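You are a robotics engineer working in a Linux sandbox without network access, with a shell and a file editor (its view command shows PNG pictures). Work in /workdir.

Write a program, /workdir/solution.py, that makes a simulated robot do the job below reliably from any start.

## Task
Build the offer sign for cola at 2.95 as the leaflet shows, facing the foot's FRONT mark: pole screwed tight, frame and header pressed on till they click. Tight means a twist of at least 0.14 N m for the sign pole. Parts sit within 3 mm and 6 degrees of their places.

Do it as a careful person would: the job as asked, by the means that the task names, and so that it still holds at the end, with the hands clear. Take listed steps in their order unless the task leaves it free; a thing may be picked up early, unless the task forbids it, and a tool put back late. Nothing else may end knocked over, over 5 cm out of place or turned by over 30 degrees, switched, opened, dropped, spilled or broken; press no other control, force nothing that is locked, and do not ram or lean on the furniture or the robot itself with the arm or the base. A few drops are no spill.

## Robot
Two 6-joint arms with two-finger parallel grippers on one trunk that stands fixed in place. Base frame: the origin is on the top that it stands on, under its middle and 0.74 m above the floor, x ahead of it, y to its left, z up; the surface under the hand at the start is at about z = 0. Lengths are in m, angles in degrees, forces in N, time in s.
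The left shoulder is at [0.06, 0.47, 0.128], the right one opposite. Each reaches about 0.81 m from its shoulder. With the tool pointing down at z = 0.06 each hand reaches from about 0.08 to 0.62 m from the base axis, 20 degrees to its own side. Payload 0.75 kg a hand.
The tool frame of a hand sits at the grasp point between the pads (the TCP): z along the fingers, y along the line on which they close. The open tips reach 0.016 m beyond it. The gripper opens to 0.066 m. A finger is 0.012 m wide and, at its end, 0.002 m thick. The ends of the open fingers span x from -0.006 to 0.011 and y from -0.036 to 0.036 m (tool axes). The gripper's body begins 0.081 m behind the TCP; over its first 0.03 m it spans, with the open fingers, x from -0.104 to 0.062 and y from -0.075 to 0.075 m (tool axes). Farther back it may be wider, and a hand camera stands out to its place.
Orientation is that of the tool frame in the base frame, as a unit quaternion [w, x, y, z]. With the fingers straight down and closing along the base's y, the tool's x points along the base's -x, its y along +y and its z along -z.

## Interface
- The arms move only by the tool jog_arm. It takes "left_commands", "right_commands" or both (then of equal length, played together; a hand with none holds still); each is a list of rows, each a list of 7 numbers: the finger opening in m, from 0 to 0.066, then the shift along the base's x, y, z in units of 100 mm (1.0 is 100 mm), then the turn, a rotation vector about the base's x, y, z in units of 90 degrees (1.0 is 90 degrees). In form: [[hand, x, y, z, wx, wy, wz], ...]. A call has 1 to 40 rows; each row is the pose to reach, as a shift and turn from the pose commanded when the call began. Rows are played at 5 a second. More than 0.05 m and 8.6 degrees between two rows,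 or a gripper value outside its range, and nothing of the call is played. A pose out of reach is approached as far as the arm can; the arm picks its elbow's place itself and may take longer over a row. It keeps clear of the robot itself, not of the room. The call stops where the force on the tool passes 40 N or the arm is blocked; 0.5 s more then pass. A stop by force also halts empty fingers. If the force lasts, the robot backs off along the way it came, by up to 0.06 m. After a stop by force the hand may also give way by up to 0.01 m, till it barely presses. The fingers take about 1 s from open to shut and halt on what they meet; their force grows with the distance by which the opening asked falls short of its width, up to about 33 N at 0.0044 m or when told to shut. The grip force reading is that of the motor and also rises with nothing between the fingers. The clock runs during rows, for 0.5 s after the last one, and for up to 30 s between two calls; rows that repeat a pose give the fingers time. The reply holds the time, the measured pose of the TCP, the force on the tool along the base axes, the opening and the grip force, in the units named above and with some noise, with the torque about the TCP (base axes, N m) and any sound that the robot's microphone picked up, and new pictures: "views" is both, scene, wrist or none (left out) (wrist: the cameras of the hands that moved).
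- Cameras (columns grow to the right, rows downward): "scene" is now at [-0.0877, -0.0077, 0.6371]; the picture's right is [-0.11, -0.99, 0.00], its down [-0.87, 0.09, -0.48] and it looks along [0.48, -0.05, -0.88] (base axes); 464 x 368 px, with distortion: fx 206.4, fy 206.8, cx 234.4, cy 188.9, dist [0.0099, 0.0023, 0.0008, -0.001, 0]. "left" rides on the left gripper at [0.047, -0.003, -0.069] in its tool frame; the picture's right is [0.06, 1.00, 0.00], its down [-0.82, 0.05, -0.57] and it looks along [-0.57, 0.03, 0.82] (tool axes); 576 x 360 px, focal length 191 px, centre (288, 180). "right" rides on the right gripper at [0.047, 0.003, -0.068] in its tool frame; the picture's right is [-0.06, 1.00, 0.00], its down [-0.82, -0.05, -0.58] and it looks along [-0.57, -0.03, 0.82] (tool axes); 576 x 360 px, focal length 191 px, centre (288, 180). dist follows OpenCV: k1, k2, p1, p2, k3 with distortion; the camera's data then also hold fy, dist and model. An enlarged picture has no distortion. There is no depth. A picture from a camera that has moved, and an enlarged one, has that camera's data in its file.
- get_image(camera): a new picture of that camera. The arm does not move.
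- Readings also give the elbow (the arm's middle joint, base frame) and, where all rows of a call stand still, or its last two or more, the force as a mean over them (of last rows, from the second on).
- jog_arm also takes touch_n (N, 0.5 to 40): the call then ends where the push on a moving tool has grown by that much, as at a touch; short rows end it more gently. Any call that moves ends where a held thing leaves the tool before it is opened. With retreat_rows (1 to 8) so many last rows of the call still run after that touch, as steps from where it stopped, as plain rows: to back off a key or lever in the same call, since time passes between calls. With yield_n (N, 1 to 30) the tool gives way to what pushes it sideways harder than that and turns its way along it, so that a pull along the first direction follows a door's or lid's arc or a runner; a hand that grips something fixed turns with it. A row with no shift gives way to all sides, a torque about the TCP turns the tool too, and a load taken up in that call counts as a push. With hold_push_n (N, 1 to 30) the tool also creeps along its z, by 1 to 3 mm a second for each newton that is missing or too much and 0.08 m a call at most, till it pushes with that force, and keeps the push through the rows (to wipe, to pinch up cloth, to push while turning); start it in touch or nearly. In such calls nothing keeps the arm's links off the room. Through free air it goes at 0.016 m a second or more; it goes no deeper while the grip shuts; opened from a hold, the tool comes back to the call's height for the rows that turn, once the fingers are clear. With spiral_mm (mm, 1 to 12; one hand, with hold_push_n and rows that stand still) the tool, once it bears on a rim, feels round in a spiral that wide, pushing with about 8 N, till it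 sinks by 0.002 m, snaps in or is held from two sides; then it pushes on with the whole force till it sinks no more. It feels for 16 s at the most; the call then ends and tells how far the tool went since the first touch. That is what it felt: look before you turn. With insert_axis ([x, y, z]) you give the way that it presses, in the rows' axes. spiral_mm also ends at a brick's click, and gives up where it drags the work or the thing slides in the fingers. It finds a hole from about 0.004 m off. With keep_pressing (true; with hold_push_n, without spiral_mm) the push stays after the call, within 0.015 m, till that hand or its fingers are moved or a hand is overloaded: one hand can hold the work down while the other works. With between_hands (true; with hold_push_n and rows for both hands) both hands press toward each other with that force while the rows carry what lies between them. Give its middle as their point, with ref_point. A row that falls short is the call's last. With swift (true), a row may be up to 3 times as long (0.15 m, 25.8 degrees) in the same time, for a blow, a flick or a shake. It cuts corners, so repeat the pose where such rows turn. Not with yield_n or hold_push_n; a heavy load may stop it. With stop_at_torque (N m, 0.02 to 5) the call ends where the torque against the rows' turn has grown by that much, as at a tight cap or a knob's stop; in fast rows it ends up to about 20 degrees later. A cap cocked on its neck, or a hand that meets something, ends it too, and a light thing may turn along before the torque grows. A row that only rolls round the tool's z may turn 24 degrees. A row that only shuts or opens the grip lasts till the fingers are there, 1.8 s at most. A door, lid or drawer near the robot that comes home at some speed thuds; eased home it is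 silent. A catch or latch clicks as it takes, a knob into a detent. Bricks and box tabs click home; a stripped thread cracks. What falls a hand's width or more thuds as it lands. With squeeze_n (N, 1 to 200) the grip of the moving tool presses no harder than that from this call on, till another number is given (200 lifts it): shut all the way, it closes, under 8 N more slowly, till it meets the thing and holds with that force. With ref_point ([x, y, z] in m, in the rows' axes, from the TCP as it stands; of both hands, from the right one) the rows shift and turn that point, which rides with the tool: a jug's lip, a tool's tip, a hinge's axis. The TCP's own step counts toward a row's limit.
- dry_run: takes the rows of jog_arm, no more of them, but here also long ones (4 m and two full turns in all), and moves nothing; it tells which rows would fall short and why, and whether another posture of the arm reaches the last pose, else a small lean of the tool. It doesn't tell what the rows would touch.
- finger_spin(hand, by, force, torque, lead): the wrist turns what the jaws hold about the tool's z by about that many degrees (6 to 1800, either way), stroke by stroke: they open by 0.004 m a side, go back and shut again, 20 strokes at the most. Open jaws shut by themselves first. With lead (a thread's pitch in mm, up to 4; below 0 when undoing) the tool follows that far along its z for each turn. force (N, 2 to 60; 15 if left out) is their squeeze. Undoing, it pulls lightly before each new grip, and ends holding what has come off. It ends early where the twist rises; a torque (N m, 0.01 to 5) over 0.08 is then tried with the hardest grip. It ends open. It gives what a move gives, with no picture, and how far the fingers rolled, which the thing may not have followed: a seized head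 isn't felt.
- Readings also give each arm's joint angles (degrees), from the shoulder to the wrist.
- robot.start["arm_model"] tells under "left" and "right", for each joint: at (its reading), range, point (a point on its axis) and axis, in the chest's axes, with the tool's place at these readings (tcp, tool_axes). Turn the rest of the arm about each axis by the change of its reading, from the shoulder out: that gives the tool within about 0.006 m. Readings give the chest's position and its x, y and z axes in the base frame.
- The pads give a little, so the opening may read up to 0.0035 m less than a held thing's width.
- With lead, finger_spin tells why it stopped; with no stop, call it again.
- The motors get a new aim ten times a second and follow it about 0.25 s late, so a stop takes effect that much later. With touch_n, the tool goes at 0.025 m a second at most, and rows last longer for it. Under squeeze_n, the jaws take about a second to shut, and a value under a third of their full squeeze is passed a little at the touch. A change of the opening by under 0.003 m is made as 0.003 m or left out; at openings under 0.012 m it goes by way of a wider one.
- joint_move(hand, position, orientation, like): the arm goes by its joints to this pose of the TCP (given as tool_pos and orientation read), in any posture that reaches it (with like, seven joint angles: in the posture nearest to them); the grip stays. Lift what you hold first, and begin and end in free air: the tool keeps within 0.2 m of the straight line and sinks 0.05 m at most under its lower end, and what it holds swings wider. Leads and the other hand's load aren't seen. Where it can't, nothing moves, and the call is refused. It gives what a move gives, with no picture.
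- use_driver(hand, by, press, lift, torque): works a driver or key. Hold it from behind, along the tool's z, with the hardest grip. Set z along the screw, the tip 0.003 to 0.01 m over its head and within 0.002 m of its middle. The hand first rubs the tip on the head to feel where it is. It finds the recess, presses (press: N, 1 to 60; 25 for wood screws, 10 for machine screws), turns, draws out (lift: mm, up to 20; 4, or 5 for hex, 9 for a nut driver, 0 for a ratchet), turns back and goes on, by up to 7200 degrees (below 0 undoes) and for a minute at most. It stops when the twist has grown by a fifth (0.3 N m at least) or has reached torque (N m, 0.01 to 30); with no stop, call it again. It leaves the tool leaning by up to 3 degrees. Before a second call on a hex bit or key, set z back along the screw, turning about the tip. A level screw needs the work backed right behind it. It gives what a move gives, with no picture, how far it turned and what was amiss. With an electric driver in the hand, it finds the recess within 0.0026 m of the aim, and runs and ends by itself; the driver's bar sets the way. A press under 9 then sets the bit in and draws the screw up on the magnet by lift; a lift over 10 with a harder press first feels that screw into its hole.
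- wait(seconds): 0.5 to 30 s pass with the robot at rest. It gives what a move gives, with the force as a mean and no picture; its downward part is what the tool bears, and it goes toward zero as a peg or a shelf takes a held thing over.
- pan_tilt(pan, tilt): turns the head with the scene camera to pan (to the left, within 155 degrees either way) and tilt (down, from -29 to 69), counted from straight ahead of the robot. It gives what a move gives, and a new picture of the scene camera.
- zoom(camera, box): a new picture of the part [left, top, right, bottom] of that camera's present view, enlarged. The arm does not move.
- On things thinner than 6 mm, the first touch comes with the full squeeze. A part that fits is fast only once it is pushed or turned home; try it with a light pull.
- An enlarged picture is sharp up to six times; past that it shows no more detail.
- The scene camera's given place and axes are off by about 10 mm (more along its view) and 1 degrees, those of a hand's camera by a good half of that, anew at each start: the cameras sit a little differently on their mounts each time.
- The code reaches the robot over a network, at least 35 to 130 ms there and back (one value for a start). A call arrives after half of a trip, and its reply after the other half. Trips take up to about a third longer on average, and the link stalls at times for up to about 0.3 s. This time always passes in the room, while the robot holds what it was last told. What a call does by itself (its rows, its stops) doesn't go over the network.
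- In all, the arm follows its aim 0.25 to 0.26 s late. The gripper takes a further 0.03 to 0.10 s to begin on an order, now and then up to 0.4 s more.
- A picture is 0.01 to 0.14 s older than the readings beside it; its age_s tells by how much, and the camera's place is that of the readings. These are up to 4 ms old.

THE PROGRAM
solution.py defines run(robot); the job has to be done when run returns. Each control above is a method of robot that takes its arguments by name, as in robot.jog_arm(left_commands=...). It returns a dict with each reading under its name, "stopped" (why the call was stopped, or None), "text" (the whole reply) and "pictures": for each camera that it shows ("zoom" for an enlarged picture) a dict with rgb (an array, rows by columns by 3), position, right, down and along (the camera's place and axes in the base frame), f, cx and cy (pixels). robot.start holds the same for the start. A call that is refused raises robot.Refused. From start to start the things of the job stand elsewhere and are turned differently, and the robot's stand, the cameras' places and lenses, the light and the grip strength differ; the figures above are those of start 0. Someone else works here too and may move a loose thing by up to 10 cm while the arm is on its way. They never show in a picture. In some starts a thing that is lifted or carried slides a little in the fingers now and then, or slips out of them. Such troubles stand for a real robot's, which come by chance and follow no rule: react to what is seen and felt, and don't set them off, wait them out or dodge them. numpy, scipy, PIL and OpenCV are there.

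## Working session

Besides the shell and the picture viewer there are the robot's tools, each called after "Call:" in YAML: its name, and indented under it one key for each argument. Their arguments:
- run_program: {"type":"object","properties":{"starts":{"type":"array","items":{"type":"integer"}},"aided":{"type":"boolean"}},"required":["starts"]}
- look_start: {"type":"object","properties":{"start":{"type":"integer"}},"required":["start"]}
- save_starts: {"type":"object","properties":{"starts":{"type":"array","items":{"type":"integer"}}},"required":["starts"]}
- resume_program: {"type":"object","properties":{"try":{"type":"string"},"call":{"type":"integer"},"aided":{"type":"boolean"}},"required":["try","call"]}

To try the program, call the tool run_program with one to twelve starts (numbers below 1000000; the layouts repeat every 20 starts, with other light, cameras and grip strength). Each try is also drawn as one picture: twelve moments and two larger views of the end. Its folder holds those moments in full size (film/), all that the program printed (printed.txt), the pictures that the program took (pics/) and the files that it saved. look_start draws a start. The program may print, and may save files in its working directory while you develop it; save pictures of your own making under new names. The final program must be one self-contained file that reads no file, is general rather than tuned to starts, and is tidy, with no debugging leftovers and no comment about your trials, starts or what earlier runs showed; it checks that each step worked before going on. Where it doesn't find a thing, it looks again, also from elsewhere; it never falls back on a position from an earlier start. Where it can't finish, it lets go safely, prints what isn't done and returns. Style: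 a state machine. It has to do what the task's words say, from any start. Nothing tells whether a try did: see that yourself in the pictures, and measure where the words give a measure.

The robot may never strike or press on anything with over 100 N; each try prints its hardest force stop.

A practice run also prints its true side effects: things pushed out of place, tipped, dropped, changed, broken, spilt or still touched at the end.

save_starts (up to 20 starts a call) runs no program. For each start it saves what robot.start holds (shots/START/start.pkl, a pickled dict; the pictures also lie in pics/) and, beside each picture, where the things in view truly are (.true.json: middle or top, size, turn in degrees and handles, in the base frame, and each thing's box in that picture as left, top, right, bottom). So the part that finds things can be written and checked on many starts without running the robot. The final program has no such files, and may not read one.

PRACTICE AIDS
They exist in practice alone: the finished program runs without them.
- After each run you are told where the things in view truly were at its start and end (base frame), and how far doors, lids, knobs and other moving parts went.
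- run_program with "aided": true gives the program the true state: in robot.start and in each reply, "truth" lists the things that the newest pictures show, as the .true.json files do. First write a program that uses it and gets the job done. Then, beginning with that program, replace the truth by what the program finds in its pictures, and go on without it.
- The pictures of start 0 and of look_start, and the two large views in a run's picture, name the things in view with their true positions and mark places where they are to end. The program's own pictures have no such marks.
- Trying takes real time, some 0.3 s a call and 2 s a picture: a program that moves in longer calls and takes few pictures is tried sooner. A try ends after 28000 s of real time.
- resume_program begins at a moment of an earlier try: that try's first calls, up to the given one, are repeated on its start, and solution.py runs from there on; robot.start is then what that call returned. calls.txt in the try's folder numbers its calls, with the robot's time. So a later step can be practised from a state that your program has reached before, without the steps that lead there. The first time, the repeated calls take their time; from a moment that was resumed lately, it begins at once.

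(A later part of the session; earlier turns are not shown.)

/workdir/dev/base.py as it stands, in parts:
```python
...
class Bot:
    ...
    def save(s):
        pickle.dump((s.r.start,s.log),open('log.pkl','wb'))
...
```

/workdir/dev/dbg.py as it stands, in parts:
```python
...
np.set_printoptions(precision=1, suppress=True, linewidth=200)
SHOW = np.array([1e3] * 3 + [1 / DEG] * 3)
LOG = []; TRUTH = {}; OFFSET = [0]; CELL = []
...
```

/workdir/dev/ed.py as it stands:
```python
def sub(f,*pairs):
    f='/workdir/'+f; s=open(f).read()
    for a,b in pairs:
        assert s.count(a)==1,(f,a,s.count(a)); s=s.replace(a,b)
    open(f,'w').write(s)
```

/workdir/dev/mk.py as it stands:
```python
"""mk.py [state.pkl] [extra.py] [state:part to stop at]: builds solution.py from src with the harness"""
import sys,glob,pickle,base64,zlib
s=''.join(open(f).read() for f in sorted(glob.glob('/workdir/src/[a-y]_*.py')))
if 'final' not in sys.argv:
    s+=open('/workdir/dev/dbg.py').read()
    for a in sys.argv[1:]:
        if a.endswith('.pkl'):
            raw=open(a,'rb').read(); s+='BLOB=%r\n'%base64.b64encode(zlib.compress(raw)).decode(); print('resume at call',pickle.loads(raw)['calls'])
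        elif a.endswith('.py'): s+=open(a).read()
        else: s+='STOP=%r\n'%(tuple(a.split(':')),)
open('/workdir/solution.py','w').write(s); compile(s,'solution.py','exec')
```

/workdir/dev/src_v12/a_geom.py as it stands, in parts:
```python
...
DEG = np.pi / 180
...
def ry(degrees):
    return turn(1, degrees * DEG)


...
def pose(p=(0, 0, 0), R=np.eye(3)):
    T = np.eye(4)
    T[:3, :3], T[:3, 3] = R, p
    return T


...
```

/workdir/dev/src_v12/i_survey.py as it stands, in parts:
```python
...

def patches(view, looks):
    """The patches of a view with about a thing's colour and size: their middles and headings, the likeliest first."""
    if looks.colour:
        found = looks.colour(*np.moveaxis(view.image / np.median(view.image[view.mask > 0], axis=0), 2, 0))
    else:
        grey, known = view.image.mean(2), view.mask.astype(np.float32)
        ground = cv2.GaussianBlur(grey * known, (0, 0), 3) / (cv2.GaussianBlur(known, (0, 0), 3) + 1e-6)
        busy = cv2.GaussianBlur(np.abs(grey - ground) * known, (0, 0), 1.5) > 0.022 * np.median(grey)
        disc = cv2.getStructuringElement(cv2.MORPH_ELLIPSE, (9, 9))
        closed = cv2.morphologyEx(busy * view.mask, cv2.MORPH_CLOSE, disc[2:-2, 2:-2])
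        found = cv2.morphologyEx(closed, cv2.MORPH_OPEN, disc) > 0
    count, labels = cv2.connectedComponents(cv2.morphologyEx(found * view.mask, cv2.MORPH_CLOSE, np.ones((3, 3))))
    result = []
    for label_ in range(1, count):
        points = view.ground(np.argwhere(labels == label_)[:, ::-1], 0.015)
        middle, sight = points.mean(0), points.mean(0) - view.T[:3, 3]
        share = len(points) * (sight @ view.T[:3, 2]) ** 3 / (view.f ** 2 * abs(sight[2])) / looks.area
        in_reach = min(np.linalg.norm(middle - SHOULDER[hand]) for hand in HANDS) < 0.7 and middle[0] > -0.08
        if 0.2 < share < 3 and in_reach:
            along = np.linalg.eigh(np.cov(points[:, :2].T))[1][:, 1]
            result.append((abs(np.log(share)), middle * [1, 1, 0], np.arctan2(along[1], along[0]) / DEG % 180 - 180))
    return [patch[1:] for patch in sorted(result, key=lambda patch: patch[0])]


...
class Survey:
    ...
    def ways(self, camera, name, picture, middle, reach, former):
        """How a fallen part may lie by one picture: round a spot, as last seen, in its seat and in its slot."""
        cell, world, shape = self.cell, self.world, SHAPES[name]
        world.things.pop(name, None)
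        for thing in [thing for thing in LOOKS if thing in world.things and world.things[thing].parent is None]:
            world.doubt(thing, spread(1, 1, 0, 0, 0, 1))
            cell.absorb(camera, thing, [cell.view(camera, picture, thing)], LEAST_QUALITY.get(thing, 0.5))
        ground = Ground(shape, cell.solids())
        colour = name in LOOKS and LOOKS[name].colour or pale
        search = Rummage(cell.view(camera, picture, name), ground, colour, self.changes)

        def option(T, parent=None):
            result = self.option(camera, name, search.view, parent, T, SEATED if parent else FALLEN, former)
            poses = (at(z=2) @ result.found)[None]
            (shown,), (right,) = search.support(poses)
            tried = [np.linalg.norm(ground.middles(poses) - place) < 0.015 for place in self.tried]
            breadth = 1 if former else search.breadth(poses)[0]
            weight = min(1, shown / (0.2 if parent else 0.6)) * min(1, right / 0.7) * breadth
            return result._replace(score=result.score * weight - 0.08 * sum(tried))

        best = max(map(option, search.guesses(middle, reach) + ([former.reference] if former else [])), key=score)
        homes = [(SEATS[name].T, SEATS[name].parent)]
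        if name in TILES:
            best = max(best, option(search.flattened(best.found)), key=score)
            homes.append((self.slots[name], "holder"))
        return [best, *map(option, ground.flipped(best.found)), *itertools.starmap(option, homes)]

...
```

```bash
cd /workdir && python3 dev/sum.py 057 | cut -c1-900; grep -n "sees foot\|^==\|Setback\|rolled" runs/057_start216/printed.txt | grep -v "q 0.00" | cut -c1-160 | head -70
```

```text
===== 057_start210 arrivals 37 tries 118 of 7: 4 
 pole#22l HO p0:z-0.1/7N p-3:z-0.1/12N <#165 l:pole q0.68 [2.8 -2.2 -0.5 -0.4 0.5 -0.5] > 
 frame#168l HO snap p-6:z0.1/12N 
 cola#246r p0:z0.9/1N p-3:z-0.1/4N 
 two#306r p0:z1.4/2N p-3:z-0.1/2N 
 nine#373r p0:z-1.5/2N p-3:z-0.2/10N 
 five#434r HO HO p0:z0.8/3N p-3:z0.2/4N 
 header#547l p-6:z0.8/14N snap p-12:z0.4/17N t=1083.4 {The sign is built.}
===== 057_start214 arrivals 41 tries 148 of 7: 7 
 pole#22l p0:z1.1/1N p-3:z-0.4/9N 
 frame#149l HO <#183 r:frame q0.74 [2 1.2 4.1 0.3 -3.5 1.8] SLID1 from q 0.10> <#187 r:frame q0.78 [-0.6 0.2 2.5 0.1 -2.2 1 ] SLID1 from q 0.15> <#190 r:frame q0.77 [-0.2 0.4 2.4 0.2 -1.9 0.9] SLID1 from q 0.18> p-6:z6.1/15N <#227 r:frame q0.65 [0.5 0.1 -5.4 -0.1 0.1 -0.2] > p-12:z1.5/20N p-17:z1.4/18N snap p-22:z0.3/30N 
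 cola#246r p0:z0/1N p-3:z0.2/0N 
 two#315r p0:z-0.1/2N p-3:z0.1/2N 
 nine#388r p0:z-0.6/2N p-3:z-0.2/9N 
 five#448r thud {#489 jog_arm t=935.2 stopped=stopped in row 10 (right hand): the held thing left the tool; the commanded pose } {Setback in mount: the right arm has lost its load.} RECOVER#489 
 five#502l HO p0:z-0.1/2N p-3:z0.1/7N 
 header#595l <#632 l:header q0.94 [-0.5 -0.3 -6 0 -0.3 -0.2] SLID1 from q 0.67> p-6:z1.2/12N p-12:z1.2/18N snap p-17:z0.3/20N t=1268.7 {The sign is built.}
===== 057_start215 arrivals 41 tries 161 of 7: 12 
 pole#25l p0:z9.3/13N p0:z1.3/2N p-3:z0/8N 
 frame#175l snap p-6:z5.2/17N 
 cola#234r p0:z1.9/2N p-3:z0/2N 
 two#303r p0:z1.1/2N p-3:z0/4N 
 nine#370r p0:z4.4/2N p-3:z-0.7/5N 
 five#452r p0:z-5.8/3N p-3:z-0.1/6N 
 header#523l HO p-6:z3.4/14N p-12:z1.2/18N snap p-17:z0.2/24N t=1117.0 {The sign is built.}
===== 057_start216 arrivals 41 tries 147 of 7: 6 
 pole#24l {Setback in mount: the foot is not where it was.} RECOVER#53 p0:z0.1/5N p-3:z-0.2/9N 
 frame#165l HO <#199 r:frame q0.82 [0.3 1.4 3 -0.3 -2.4 1.8] SLID1 from q 0.18> <#233 r:frame q0.73 [0.3 -0.1 -7 -0.1 -0.4 -0.6] SLID1 from q 0.44> p-6:z0.4/14N snap p-12:z0.3/18N 
 cola#271r <#312 l:cola q1.05 [-0.1 -0.5 -11.9 0 0.3 0 ] SLID1 from q 0.60> p0:z2/1N p-3:z-0.1/1N 
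 two#342r p0:z0.9/3N p-3:z2.7/0N 
 nine#416r p0:z1/1N p-3:z2.4/-2N 
 five#482r p0:z3.9/3N p-3:z3.3/-1N 
 header#557l HO p-6:z0.8/12N snap p-12:z-0.1/15N t=1112.1 {The sign is built.}
3:== survey pole #6 t=4.2 cpu=1 
5:    #11 scene sees foot: q 1.15 off [-0.  -0.  -0.3  0.2 -0.4  0. ] chi 0 
16:== pick pole #24 t=9.6 cpu=28 left pad [ 0.  0. 44.] z [ 0.  0. -1.] x [-0.9 -0.5  0. ] open 42
26:== mount pole #41 t=68.6 cpu=34 left pad [ 0.2 -0.  41.9] z [ 0. -0. -1.] x [-0.9 -0.5 -0. ] open 42
27:    #47 left sees foot: q 0.26 off [10.9 29.4  0.9  1.5 -0.4 -3.9] chi 12 REJECTED
29:    #50 right sees foot: q 0.39 off [-33.6 -36.6  -2.6  -2.5   4.1   4.7] chi 9 REJECTED
31:    #53 scene sees foot: q 0.07 off [-4.2  3.7  0.1  0.  -0.  -0.7] chi 1 REJECTED
33:Setback in mount: the foot is not where it was.
34:== recover pole #53 t=89.6 cpu=37 
35:== survey pole #57 t=104.0 cpu=38 
37:    #59 scene sees foot: q 1.15 off [ 0.   0.   2.4 -0.1 -0.   0. ] chi 2 
38:== mount pole #59 t=104.0 cpu=40 left pad [ 0.5  0.1 41.2] z [-0. -0. -1.] x [-0.9 -0.5  0. ] open 42
39:    #65 left sees foot: q 0.99 off [ 8.3  3.1  4.3 -0.1 -0.1 -2.3] chi 4 
41:    #68 right sees foot: q 1.04 off [2.6 2.7 1.5 0.7 0.1 1.3] chi 1 
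46:    #77 left sees foot: q 0.99 off [ 0.1  0.8 -0.6  0.1 -0.   0. ] chi 0 
48:    #80 right sees foot: q 0.99 off [ 0.2  0.3  0.2 -0.  -0.  -0.1] chi 3 
54:    #88 left sees foot: q 0.99 off [-0.1  0.4 -0.3  0.1  0.   0.2] chi 0 
56:    #91 right sees foot: q 1.02 off [-0.2  0.6  0.   0.   0.1 -0. ] chi 1 
59:== press pole #91 t=164.1 cpu=51 
61:== screw pole #96 t=173.5 cpu=51 
62:    #101 right sees foot: q 1.14 off [-2.3 -1.9 -1.6  0.5  0.3  0.7] chi 2 
63:    #104 right sees foot: q 1.10 off [-0.  -0.5 -0.   0.1 -0.  -0. ] chi 0 
66:    #113 rolled 300 torque [0.15, -0.19, 0.05] width 0.0277
67:    #118 right sees foot: q 1.06 off [-0.4 -0.1  0.2  0.   0.1  0.1] chi 0 
70:    #122 rolled 300 torque [0.15, -0.15, 0.05] width 0.0277
71:    #127 right sees foot: q 1.05 off [ 0.2  0.1  0.2  0.1 -0.1  0. ] chi 0 
74:    #133 rolled 300 torque [0.21, -0.12, 0.02] width 0.0277
75:    #138 right sees foot: q 1.06 off [ 0.1 -0.3  0.  -0.1 -0.   0. ] chi 0 
79:    #142 rolled 179 torque [0.06, -0.07, -0.24] width 0.0275
80:    #147 right sees foot: q 1.09 off [-0.3  0.1 -0.2  0.1  0.1 -0. ] chi 0 
84:    #152 rolled 2 torque [0.07, 0.07, 0.04] width 0.0274
85:== check pole #154 t=295.0 cpu=54 
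86:    #159 right sees foot: q 1.12 off [ 0.2 -0.2 -0.2 -0.   0.1  0. ] chi 0 
88:    #162 left sees foot: q 1.00 off [-0.5 -3.6  2.3 -0.3 -0.5  0. ] chi 1 
91:== pick frame #165 t=318.6 cpu=59 left pad [-65.   14.2   9. ] z [ 0. -1.  0.] x [1. 0. 0.] open 38
101:== hand_over frame #180 t=341.5 cpu=62 right pad [ 0.  0. 14.] z [-0.2  0.  -1. ] x [-1.   0.   0.2] open 44
118:== mount frame #210 t=401.9 cpu=67 right pad [ 0.   0.1 13.9] z [-0.2  0.  -1. ] x [-1.   0.   0.2] open 44
119:    #216 right sees foot: q 0.95 off [-3.7 -1.  -2.5 -0.3  0.3 -0.2] chi 1 
121:    #219 left sees foot: q 1.04 off [ 3.6  0.1  2.3 -0.3 -0.2  0.1] chi 1 
126:    #233 right sees foot: q 0.98 off [-0.4  0.3 -0.1  0.1  0.2 -0. ] chi 0 
128:    #236 left sees foot: q 1.04 off [ 0.1 -0.1 -0.   0.1 -0.  -0. ] chi 0 
133:    #240 right sees foot: q 0.95 off [ 0.1  0.1  0.   0.   0.  -0.1] chi 0 
135:    #243 left sees foot: q 1.05 off [ 0.  -0.1 -0.1  0.  -0.   0. ] chi 0 
141:    #254 right sees foot: q 0.98 off [ 0.1  0.1 -0.1  0.  -0.  -0.1] chi 0 
143:    #257 left sees foot: q 1.04 off [ 0.1 -0.1  0.   0.  -0.   0.1] chi 0 
146:== press frame #257 t=488.9 cpu=75 
149:== check frame #262 t=497.9 cpu=75 
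150:    #265 right sees foot: q 1.14 off [-0.1 -0.3 -0.1 -0.   0.1  0. ] chi 0 
152:    #268 left sees foot: q 1.04 off [-0.   0.2  0.  -0.  -0.   0. ] chi 0 
155:== pick cola #271 t=512.5 cpu=78 right pad [ 0.  0. 60.] z [-0.3  0.  -1. ] x [ 1.   0.  -0.3] open 24
165:== mount cola #286 t=531.6 cpu=80 right pad [ 0.7 -0.1 61.5] z [-0.3  0.  -1. ] x [ 1.   0.  -0.3] open 24
166:    #292 right sees foot: q 0.98 off [ 2.2 -1.3 -1.  -0.  -0.3  0. ] chi 0 
176:    #309 right sees foot: q 0.98 off [ 0.1  0.1 -0.2  0.  -0.1  0.1] chi 0 
179:    #312 left sees foot: q 0.96 off [ 0.1  0.2 -0.   0.  -0.   0. ] chi 0 
186:    #316 right sees foot: q 0.99 off [-0.   0.3 -0.4  0.   0.   0. ] chi 0 
189:    #319 left sees foot: q 0.96 off [ 0.  0. -0.  0. -0. -0.] chi 0 
197:    #325 right sees foot: q 0.98 off [-0.2  0.2 -0.2  0.  -0.1  0.1] chi 0 
200:    #328 left sees foot: q 0.94 off [ 0.1 -0.   0.  -0.  -0.  -0. ] chi 0 
205:== press cola #328 t=598.0 cpu=89 
207:== check cola #333 t=607.3 cpu=89 
208:    #336 right sees foot: q 0.98 off [-0.1 -0.3 -0.3 -0.  -0.  -0.1] chi 0 
211:    #339 left sees foot: q 0.95 off [ 0.1 -0.3  0.  -0.  -0.  -0.1] chi 0 
216:== pick two #342 t=619.8 cpu=91 right pad [ 0.  0. 60.] z [ 0.  0. -1.] x [1. 0. 0.] open 24
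229:== mount two #364 t=654.2 cpu=93 right pad [ 0.1 -0.1 59.8] z [ 0.  0. -1.] x [ 1. -0.  0.] open 24
230:    #370 right sees foot: q 1.17 off [ 0.1 -0.4 -0.4  0.1  0.1  0. ] chi 0 
233:    #373 left sees foot: q 0.94 off [ 0.2 -0.3  0.6 -0.1 -0.1 -0.1] chi 0 
239:    #386 right sees foot: q 1.16 off [-0.1  0.5 -0.3  0.1 -0.   0.1] chi 0 
242:    #389 left sees foot: q 0.96 off [ 0.1  0.3 -0.1  0.  -0.1 -0. ] chi 2 
249:    #399 right sees foot: q 1.17 off [ 0.8 -0.2 -1.  -0.  -0.1 -0.1] chi 1 
252:    #402 left sees foot: q 0.97 off [-0.1  0.6 -0.1  0.  -0.  -0. ] chi 1 
```

```bash
cd /workdir && grep -n "DROP five" -A60 runs/052_start112/printed.txt | grep -v "q 0.00" | cut -c1-200 | grep -v "sees \(foot\|holder\|frame\|header\)" | head -50; ls runs/052_start112/rum_5*five*.jpg | head -30
```

```text
375:    #534 DROP five from [ 132.9 -198.4   84.4]
376-Setback in pick: the right arm was stopped.
377-== recover five #536 t=936.1 cpu=138 
378-== survey five #539 t=942.3 cpu=138 
379-    #540 changes at [ 186.8 -178.4   13.2] [ 167.3 -348.    14.1] [ 138.2 -224.2   48.9] [ 134.3 -159.9   13.9] [  78.6 -156.9   24. ] [  83.  -216.1   14.5]
398-    #546 examined five by scene: best 0.66 flipped 0.66 elsewhere 0.28 on None mid [ 128.1 -211.7   52.1] z [ 0.5  0.  -0.9] y [0.8 0.4 0.4] cpu 171
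399-    #546 scene sees five: q 0.68 off [-0.3  1.1 -0.3 -2.1 -0.8 -0.6] chi 1 
400-== pick five #546 t=942.3 cpu=172 right pad [0. 0. 6.] z [0.5 0.  0.9] x [-0.9  0.   0.5] open 24
404-    #549 examined five by right: best 0.33 flipped 0.00 elsewhere 0.24 on holder mid [ 131.  -201.7   41.2] z [ 0. -0.  1.] y [ 1.  -0.2 -0. ] cpu 177
405-Setback in pick: the five is not where it was.
406-== recover five #549 t=983.1 cpu=177 
407-== survey five #551 t=993.9 cpu=177 
408-    #552 changes at [ 192.7 -298.9   11.9] [ 175.1 -344.5   22.3] [ 190.7 -178.1    9.6] [ 117.3 -225.4   48.2] [ 118.1 -341.2   13.6] [ 133.  -160.5   10.7] [  80.7 -155.2   22.6]
412-    #555 examined five by right: best 0.36 flipped 0.36 elsewhere 0.11 on None mid [ 103.5 -216.2   50.7] z [-0.5  0.3 -0.8] y [-0.6  0.6  0.6] cpu 182
416-    #560 examined five by right: best 0.18 flipped 0.18 elsewhere 0.07 on None mid [  85.  -150.7   33.5] z [-0.  0.  1.] y [-0.6 -0.8  0. ] cpu 187
420-    #565 examined five by right: best 0.07 flipped 0.07 elsewhere 0.00 on None mid [ 152.4 -344.    17.6] z [1.  0.1 0.1] y [ 0.1 -0.9  0.5] cpu 191
424-    #569 examined five by left: best 0.37 flipped 0.36 elsewhere 0.00 on None mid [ 145.2 -340.6   37.6] z [-0.8  0.1 -0.5] y [ 0.3  0.9 -0.2] cpu 195
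428-    #573 examined five by right: best 0.28 flipped 0.23 elsewhere 0.10 on None mid [ 113.  -212.7   47. ] z [-0.6  0.2 -0.8] y [ 0.7 -0.2 -0.6] cpu 202
432-    #578 examined five by right: best 0.18 flipped 0.17 elsewhere 0.00 on None mid [237.9 -26.6  17.3] z [-0.8  0.6  0. ] y [ 0. -0.  1.] cpu 207
runs/052_start112/rum_546_scene_five.jpg
runs/052_start112/rum_549_right_five.jpg
runs/052_start112/rum_555_right_five.jpg
runs/052_start112/rum_560_right_five.jpg
runs/052_start112/rum_565_right_five.jpg
runs/052_start112/rum_569_left_five.jpg
runs/052_start112/rum_573_right_five.jpg
runs/052_start112/rum_578_right_five.jpg
runs/052_start112/rum_582_left_five.jpg
runs/052_start112/rum_586_right_five.jpg
runs/052_start112/rum_589_right_five.jpg
```

```bash
cd /workdir && R=runs/052_start112 && python3 dev/mont.py 2 1.25 0.9 $R/rum_546_scene_five.jpg $R/rum_549_right_five.jpg $R/rum_555_right_five.jpg $R/rum_573_right_five.jpg && grep -n "DROP five" -B14 $R/printed.txt | cut -c1-180; sed -n 1,133p src/b_shapes.py
```

```text
361-    #516 left sees foot: q 0.00 off [ 0.2  0.5 -0.1  0.1 -0.   0.1] chi 1 REJECTED
362-    #516 left sees frame: q 0.76 off [-0.8  0.1 -0.1 -0.   0.  -0. ] chi 1 
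363-    #516 left sees nine: q 0.76 off [ 0.7 -0.2 -0.1 -0.  -0.   0. ] chi 2 
364-    #516 MISPLACED [ 0.6  0.1 -0.1 -0.1 -0.   0.1]  [ 0.6  0.1 -0.1 -0.1 -0.   0.1]
365-== pick five #519 t=910.2 cpu=137 right pad [ 0.  0. 60.] z [ 0.  0. -1.] x [1. 0. 0.] open 24
366-    #523 right sees holder: q 0.89 off [-1.5 -1.   0.1 -0.   0.1  0.6] chi 0 
367-    #523 right sees five: q 0.86 off [ 0.   0.  -0.3 -0.  -0.1 -0. ] chi 0 
368-    #526 right sees five: q 0.95 off [ 0.4 -0.4 -0.3 -0.1  0.   0.1] chi 0 
369-      there? False [  2.3  -0.3 -29.2   0.4   0.4   0.5]
370-    #529 arrive right: [ 2.4 -1.6 -1.7] [ 1.5 -0.9 -0.8] [ 1.4  0.1 -0.5  0.   0.   0.2]
371-    #531 right sees five: q 0.87 off [-0.5 -0.3  0.2  0.1  0.   0. ] chi 0 
372-      there? True [ 1.5 -0.3 -0.3  0.1 -0.   0.3]
373-    #533 right shut on 2.7 force 32.6
374-    ARMED five 5
375:    #534 DROP five from [ 132.9 -198.4   84.4]


# ---------------------------------------------------------------- models of the parts

CREASE, STEP, OUTLINE, MARK = range(4)
DARK = (-1 / 3, -1 / 3, -1 / 3)


class Shape:
    """A solid of boxes (x0 x1 y0 y1 z0 z1 rounding) and upright cylinders (r z0 z1), in mm.

    Wires are further edges (from, to, outward, kind). The tint is the colour direction in
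    which the part differs from its background. The hull is what collisions are tested on.
    """

    def __init__(self, boxes=(), cylinders=(), wires=(), tint=None, hull=None, prints=()):
        boxes = np.array(boxes, float).reshape(-1, 7) * MM
        self.lo, self.hi, self.rounding = boxes[:, 0:6:2], boxes[:, 1:6:2], boxes[:, 6]
        self.cylinders = np.array(cylinders, float).reshape(-1, 3) * MM
        self.wires, self.tint, self.prints, self.samples = wires, tint, prints, {}
        posts = [(-r, r, -r, r, z0, z1) for r, z0, z1 in self.cylinders]
        hull = [*boxes[:, :6], *posts] if hull is None else np.array(hull) * MM
        self.hull = np.reshape(hull, (-1, 3, 2))
        ends = [np.array(wire[end]) * MM for end in (1, 0) for wire in wires]
        self.corners = np.array([c for box in self.hull for c in itertools.product(*box)] + ends)

    @property
    def size(self):
        return np.ptp(self.corners, axis=0).max() if len(self.hull) else 0

    def flips(self):
        """The turns about its middle that leave the shape in the same box."""
        extent, middle = np.ptp(self.corners, axis=0), pose((self.corners.min(0) + self.corners.max(0)) / 2)
        turns = [rz(back) @ ry(angle) for back in (0, 180) for angle in (0, 90, 180, 270)]
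        return [middle @ at(R=R) @ inv(middle) for R in turns if np.allclose(np.abs(R @ extent), extent)]

    def first_hit(self, eye, points):
        """Where the rays from the eye (0) through the points (1) first meet the solid."""
        rays = points - eye
        rays = np.where(np.abs(rays) < 1e-9, 1e-9, rays)
        spans = []
        for lo, hi, r in zip(self.lo, self.hi, self.rounding):
            a, b = (lo + 0.3 * r - eye) / rays, (hi - 0.3 * r - eye) / rays
            spans.append((np.minimum(a, b).max(1), np.maximum(a, b).min(1)))
        for r, z0, z1 in self.cylinders + np.array([-0.1, 0.1, -0.1]) * MM:
            square, along = (rays[:, :2] ** 2).sum(1), rays[:, :2] @ eye[:2]
            root = np.sqrt(np.maximum(along ** 2 - square * (eye[:2] @ eye[:2] - r * r), 0))
            a, b = (z0 - eye[2]) / rays[:, 2], (z1 - eye[2]) / rays[:, 2]
            spans.append((np.maximum((-along - root) / square, np.minimum(a, b)),
                          np.minimum((-along + root) / square, np.maximum(a, b))))
        hit = np.full(len(points), np.inf)
        for enter, leave in spans:
            hit = np.where((enter < leave) & (enter > 0), np.minimum(hit, enter), hit)
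        return hit

    def ridges(self, step):
        """Points on the edges where two faces meet: place, direction, both normals, rounding."""
        if step not in self.samples:
            rows, axes = [np.zeros((0, 13))], np.eye(3)
            for lo, hi, r in zip(self.lo, self.hi, self.rounding):
                for a, si, sj in itertools.product(range(3), (-1, 1), (-1, 1)):
                    n1, n2, length = si * axes[(a + 1) % 3], sj * axes[(a + 2) % 3], hi[a] - lo[a] - 2 * r
                    middle = (lo + hi) / 2 + (n1 + n2) * ((hi - lo) / 2 - r)
                    rows.append([[*(middle + axes[a] * length * (f - 0.5)), *axes[a], *n1, *n2, r]
                                 for f in fractions(length / step)])
            for r, z0, z1 in self.cylinders:
                angles = 2 * np.pi * fractions(max(12, 2 * np.pi * r / step))
                rows.append([[r * c, r * s, z, -s, c, 0, c, s, 0, 0, 0, up, 0]
                             for c, s in zip(np.cos(angles), np.sin(angles)) for z, up in ((z0, -1), (z1, 1))])
            self.samples[step] = np.split(np.vstack(rows), [3, 6, 9, 12], axis=1)
        return self.samples[step]

    def edges(self, eye, step):
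        """The edge points that the eye sees: place, direction, outward direction and kind."""
        points, along, n1, n2, r = self.ridges(step)
        sight = unit(eye - points)
        faces = ((sight * n1).sum(1) > 0).astype(int) + ((sight * n2).sum(1) > 0)
        out = unit(np.cross(along, sight))
        out *= np.sign((out * (n1 + n2)).sum(1))[:, None]
        points = points + r * np.where(faces[:, None] == 2, unit(n1 + n2), out)
        found = [[a[faces > 0] for a in (points, along, out, np.where(faces == 2, CREASE, STEP))]]
        lines = [(np.array(a) * MM, np.array(b) * MM, o, kind) for a, b, o, kind in self.wires]
        for (r, z0, z1), side in itertools.product(self.cylinders, (-1, 1)):
            if np.hypot(*eye[:2]) > r:
                o = turn(2, np.arctan2(eye[1], eye[0]) + side * np.arccos(r / np.hypot(*eye[:2])))[:, 0]
                lines.append((o * r + [0, 0, z0], o * r + [0, 0, z1], o, STEP))
        for a, b, o, kind in lines:
            f = fractions(max(2, np.linalg.norm(b - a) / step))[:, None]
            found.append([a + f * (b - a), unit(b - a) + 0 * f, unit(o) + 0 * f, np.full(len(f), kind)])
        points, along, out, kind = (np.concatenate(a) for a in zip(*found))
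        seen = self.first_hit(eye, points) > 1 - 0.8 * MM / np.linalg.norm(points - eye, axis=1)
        points, along, out, kind = (a[seen] for a in (points, along, out, kind))
        free = np.isinf(self.first_hit(eye, points + out * 0.8 * MM))
        return points, along, out, np.where((kind == STEP) & free, OUTLINE, kind)


class Convex:
    """The convex solid round some points."""

    def __init__(self, points):
        self.planes = ConvexHull(points).equations

    def first_hit(self, eye, points):
        slope = (points - eye) @ self.planes[:, :3].T + 1e-12
        crossing = -(self.planes @ np.r_[eye, 1]) / slope
        enter, leave = np.where(slope < 0, crossing, 0).max(1), np.where(slope > 0, crossing, np.inf).min(1)
        return np.where(enter < leave, enter, np.inf)


class Print:
    """A pattern, from light (.) to dark (#), on a face whose pose has x to the right and z up.

    An exact one serves to measure by.
    """

    def __init__(self, T, width, height, rows, exact=False):
        ink = np.array([[".-+#".index(c) for c in row] for row in rows.split()], float)
        x, z = np.meshgrid((fractions(ink.shape[1]) - 0.5) * width, (0.5 - fractions(len(ink))) * height)
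        self.points, self.normal = apply(T, np.stack([x, 0 * x, z], -1).reshape(-1, 3) * MM), -T[:3, 1]
        self.cell, self.ink, self.exact = min(width / ink.shape[1], height / len(ink)) * MM, ink.ravel(), exact


def fractions(count):
    count = max(1, round(count))
    return (np.arange(count) + 0.5) / count


def label(x, y0, y1, z):
    """The four edges of a bright label on a dark top."""
    return [((-x, y0, z), (x, y0, z), (0, -1, 0), MARK), ((-x, y1, z), (x, y1, z), (0, 1, 0), MARK),
            ((-x, y0, z), (-x, y1, z), (-1, 0, 0), MARK), ((x, y0, z), (x, y1, z), (1, 0, 0), MARK)]
```

View /workdir/pics/m.png

```text
read_image /workdir/pics/m.png failed: ret.returncode=1, ret.stderr=b'convert: the picture is 6960x934 pixels; each side may be at most 4096\n'
```

```bash
cd /workdir && R=runs/052_start112 && python3 - <<'E'
from PIL import Image
R='/workdir/runs/052_start112/'
ims=[Image.open(R+f) for f in ('rum_546_scene_five.jpg','rum_549_right_five.jpg','rum_555_right_five.jpg','rum_573_right_five.jpg')]
print([i.size for i in ims])
W=Image.new('RGB',(1440,1030))
W.paste(ims[0].crop((0,0,464,368)).resize((720,571)),(0,0))
for k,i in enumerate(ims[1:]): W.paste(i.resize((720,450)),[(720,0),(0,575),(720,575)][k])
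W.save('/workdir/pics/m.png')
E
```

```text
[(2784, 374), (576, 360), (576, 360), (576, 360)]
```

View /workdir/pics/m.png

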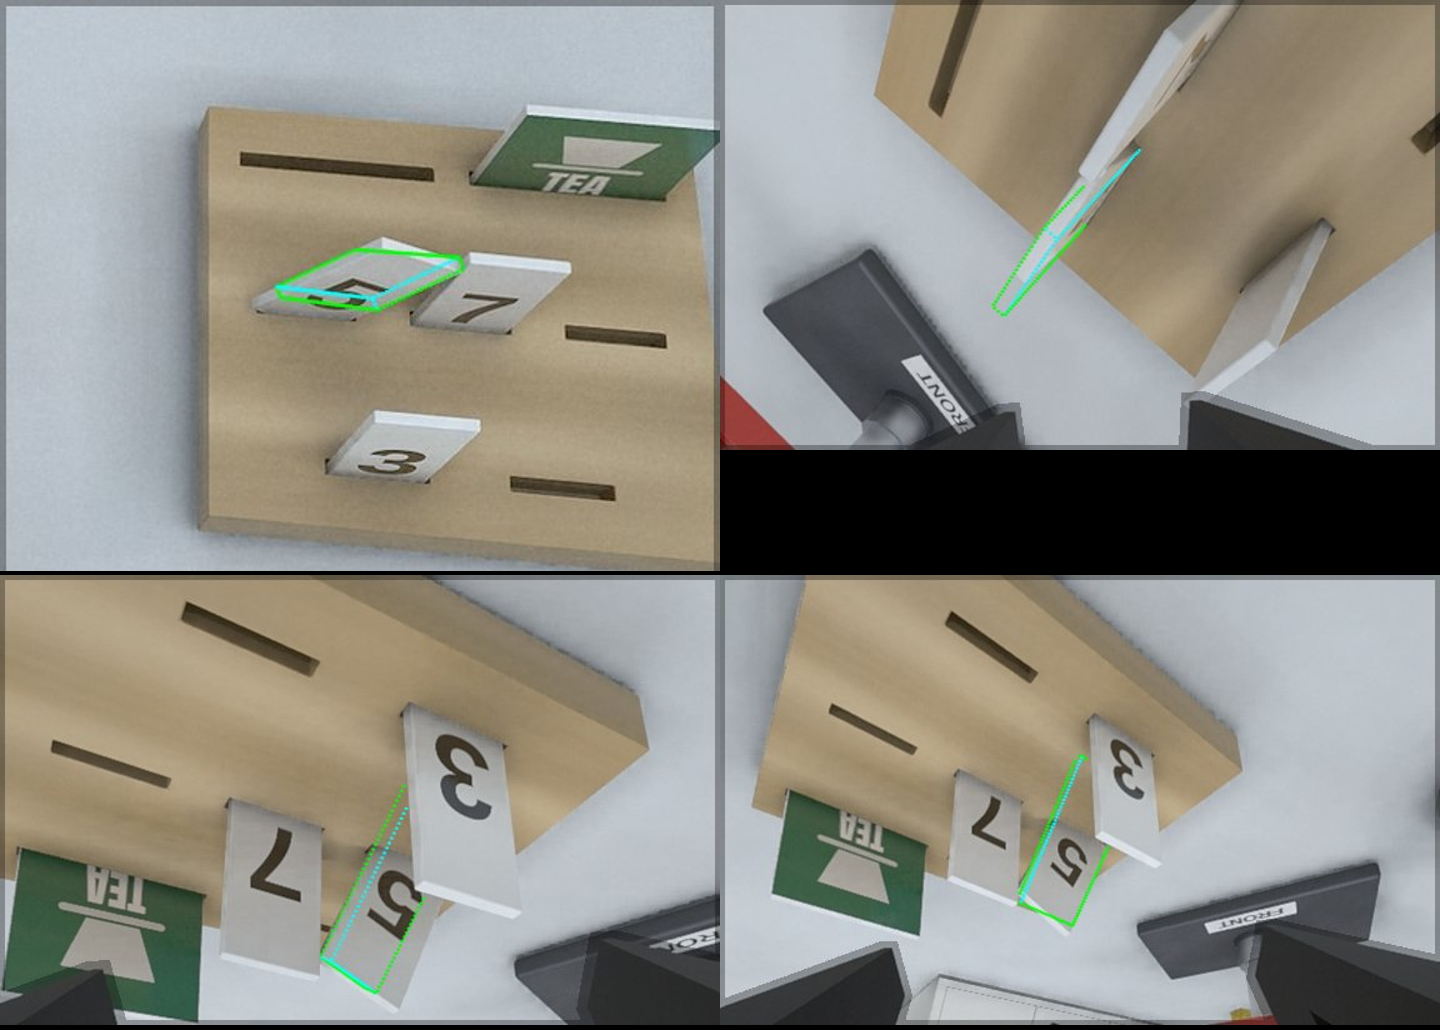

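```bash
cd /workdir && python3 - <<'E'
exec(open('dev/ed.py').read())
sub('src/i_survey.py',('''            homes.append((self.slots[name], "holder"))
''','''            homes += [(self.slots[name] @ on_corner(shape, lean), "holder") for lean in range(-32, 33, 8)]
'''),
('''def patches(view, looks):''','''def on_corner(shape, lean):
    """The pose of a tile that leans by so many degrees in its own plane, on one of its lower corners."""
    return pose(shape.corners[:, 0].max() * abs(np.sin(lean * DEG)) * Z, ry(lean))


def patches(view, looks):'''),
('''as last seen, in its seat and in its slot."""''','''as last seen, in its seat, askew in its slot."""'''))
s=open('dev/dbg.py').read()
if 'log.txt' not in s:
    s=s.replace('''SHOW = np.array''','''import builtins
_LOG = open('log.txt', 'w')
def print(*a):
    builtins.print(*a, file=_LOG, flush=True)
    if str(a[0]).startswith(('Setback', 'Not done', 'The sign', 'Error', 'SKIPPED')) or 'DROP' in str(a[0]): builtins.print(*a)
SHOW = np.array''',1)
    open('dev/dbg.py','w').write(s)
s=open('dev/sum.py').read().replace("/printed.txt","/log.txt"); open('dev/sum.py','w').write(s)
E
ls runs/052_start112/state_5[1-4]*; python3 dev/mk.py runs/052_start112/state_539_survey_five.pkl choose:header; awk 'length>120' src/*.py
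```

```text
runs/052_start112/state_510_check_nine.pkl
runs/052_start112/state_510_choose_nine.pkl
runs/052_start112/state_516_choose_five.pkl
runs/052_start112/state_519_pick_five.pkl
runs/052_start112/state_536_recover_five.pkl
runs/052_start112/state_539_survey_five.pkl
runs/052_start112/state_546_choose_five.pkl
runs/052_start112/state_546_pick_five.pkl
runs/052_start112/state_549_recover_five.pkl
resume at call 539
```

Call:
resume_program:
  try: "052_start112"
  call: 539
  aided: false

```text
start 112: the program ran to its end; ended at 1053 s after 70 calls; force stops 0; side effects: none; picture: runs/058_start112/film.png
truly, at the start (base frame, m): sign foot middle [0.181, -0.011, 0.016], turned -36.0 degrees; cola tile middle [0.183, -0.216, 0.043], turned -101.0 degrees; number two tile middle [0.112, -0.296, 0.043], turned -101.0 degrees; number nine tile middle [0.062, -0.265, 0.043], turned -101.0 degrees; number five tile middle [0.131, -0.194, 0.043], turned -101.0 degrees; sign pole middle [0.035, 0.12, 0.013], turned 129.0 degrees; price frame middle [0.241, 0.212, 0.008], turned 102.0 degrees; sign header middle [0.339, 0.235, 0.019], turned -92.0 degrees; leaflet middle [0.496, -0.012, 0.133], turned -97.0 degrees; tea tile middle [0.168, -0.294, 0.043], turned -101.0 degrees; number seven tile middle [0.121, -0.245, 0.043], turned -101.0 degrees; tile holder middle [0.121, -0.245, 0.011], turned -101.0 degrees; number three tile middle [0.073, -0.206, 0.043], turned -101.0 degrees
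truly, at the end (base frame, m): sign foot middle [0.181, -0.011, 0.016], turned -36.0 degrees; cola tile middle [0.133, 0.024, 0.131], turned -36.0 degrees; number two tile middle [0.177, -0.008, 0.131], turned -36.0 degrees; number nine tile middle [0.214, -0.034, 0.131], turned -36.0 degrees; number five tile middle [0.244, -0.056, 0.131], turned -36.0 degrees; sign pole middle [0.181, -0.011, 0.055], turned 21.0 degrees; price frame middle [0.181, -0.011, 0.123], turned -36.0 degrees; sign header middle [0.339, 0.235, 0.019], turned -92.0 degrees; leaflet middle [0.496, -0.012, 0.133], turned -97.0 degrees; number seven tile middle [0.119, -0.25, 0.043], turned -100.0 degrees; number three tile middle [0.07, -0.211, 0.043], turned -100.0 degrees; tea tile middle [0.166, -0.3, 0.043], turned -100.0 degrees; tile holder middle [0.119, -0.251, 0.011], turned -100.0 degrees
Not done: header.
```

```bash
cd /workdir && grep -v "q 0.00" runs/058_start112/log.txt | cut -c1-200 | grep -v "sees \(foot\|holder\|frame\|header\)" | head -24
```

```text
== survey five #539 t=942.3 cpu=1 
    #540 changes at [ 165.5 -348.6   12.5] [ 138.8 -226.3   40.5]
    #545 examined five by scene: best 0.96 flipped 0.60 elsewhere 0.23 on holder mid [ 129.2 -212.1   45.2] z [-0.1 -0.4  0.9] y [ 1.  -0.2  0. ] cpu 8
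    #545 scene sees five: q 0.96 off [ 1.   2.4 -1.3 -0.6 -0.9  0.2] chi 3 
== pick five #545 t=942.3 cpu=8 right pad [ 0.  0. 60.] z [ 0.  0. -1.] x [1. 0. 0.] open 24
    #549 right sees five: q 0.94 off [-0.   0.2  0.5 -0.1  0.1 -0.2] chi 0 
    #552 right sees five: q 0.66 off [-0.6  0.7  0.7  0.   0.4  0.1] chi 1 
      there? False [  3.4   1.2 -27.7   0.5   0.7   0.5]
    #555 arrive right: [ 3.6 -2.  -0.3] [ 2.3 -1.2  0.1] [ 0.3 -0.8 -1.2 -0.  -0.1  0.3]
    #557 right sees five: q 0.85 off [ 0.6 -0.1  0.1  0.   0.  -0.2] chi 1 
      there? True [ 1.2 -0.5 -0.2 -0.   0.1 -0. ]
    #559 right shut on 2.7 force 33.1
    #562 right sees five: q 0.66 off [ 0.6  3.5  0.9  0.8 -0.1  0.1] chi 1 
== mount five #562 t=975.3 cpu=10 right pad [ 1.1  0.  61.6] z [ 0.  0. -1.] x [ 1. -0.  0.] open 24
    #568 right sees five: q 0.81 off [-1.8  1.3  1.8  0.7  0.8  0. ] chi 1 
    #571 left sees five: q 0.69 off [-2.8  1.9  0.3  0.2  0.3  0.2] chi 1 
    #571 MISPLACED [-3.2 13.6 85.4  0.8  2.3  2. ] in hand [-3.8 -0.  -0.4  0.  -1.1 -0.1]
    #575 arrive right: [ 1.9 -0.5 -2.8] [-0.2 -0.2 -3.3] [-0.2  0.8 -2.6] [ 0.1  0.3  0.3  0.   0.  -0. ]
    #578 arrive right: [ 0.  -1.2 -4.3] [ 0.7 -0.5 -1.2] [ 0.   0.4  0.3  0.2 -0.  -0.1]
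    #581 right sees five: q 0.81 off [ 1.8 -1.2  0.6 -0.4 -0.7 -0.1] chi 1 
    #584 left sees five: q 0.72 off [ 0.  -0.4  0.6  0.1  0.  -0.1] chi 0 
    #584 MISPLACED [ 0.7  0.2 51.4  0.2 -0.1 -0.1] in hand [-3.6 -0.1 -0.8  0.1 -1.  -0.1]
      there? True [ 0.7  0.2  0.4  0.2 -0.1 -0.1]
    #591 arrive right: [-0.3 -0.6 -1.8] [ 0.7  0.6 -0.2] [-1.2 -1.3 -0.4] [ 0.7  0.1 -0.3] [ 0.7  0.2 -0.4] [-0.3  1.3  0.1] [ 0.8 -0.6  0.2 -0.1  0.1 -0.1]
```

```bash
cd /workdir && cp -r src dev/src_v13 && python3 dev/mk.py
```

```text
(no output)
```

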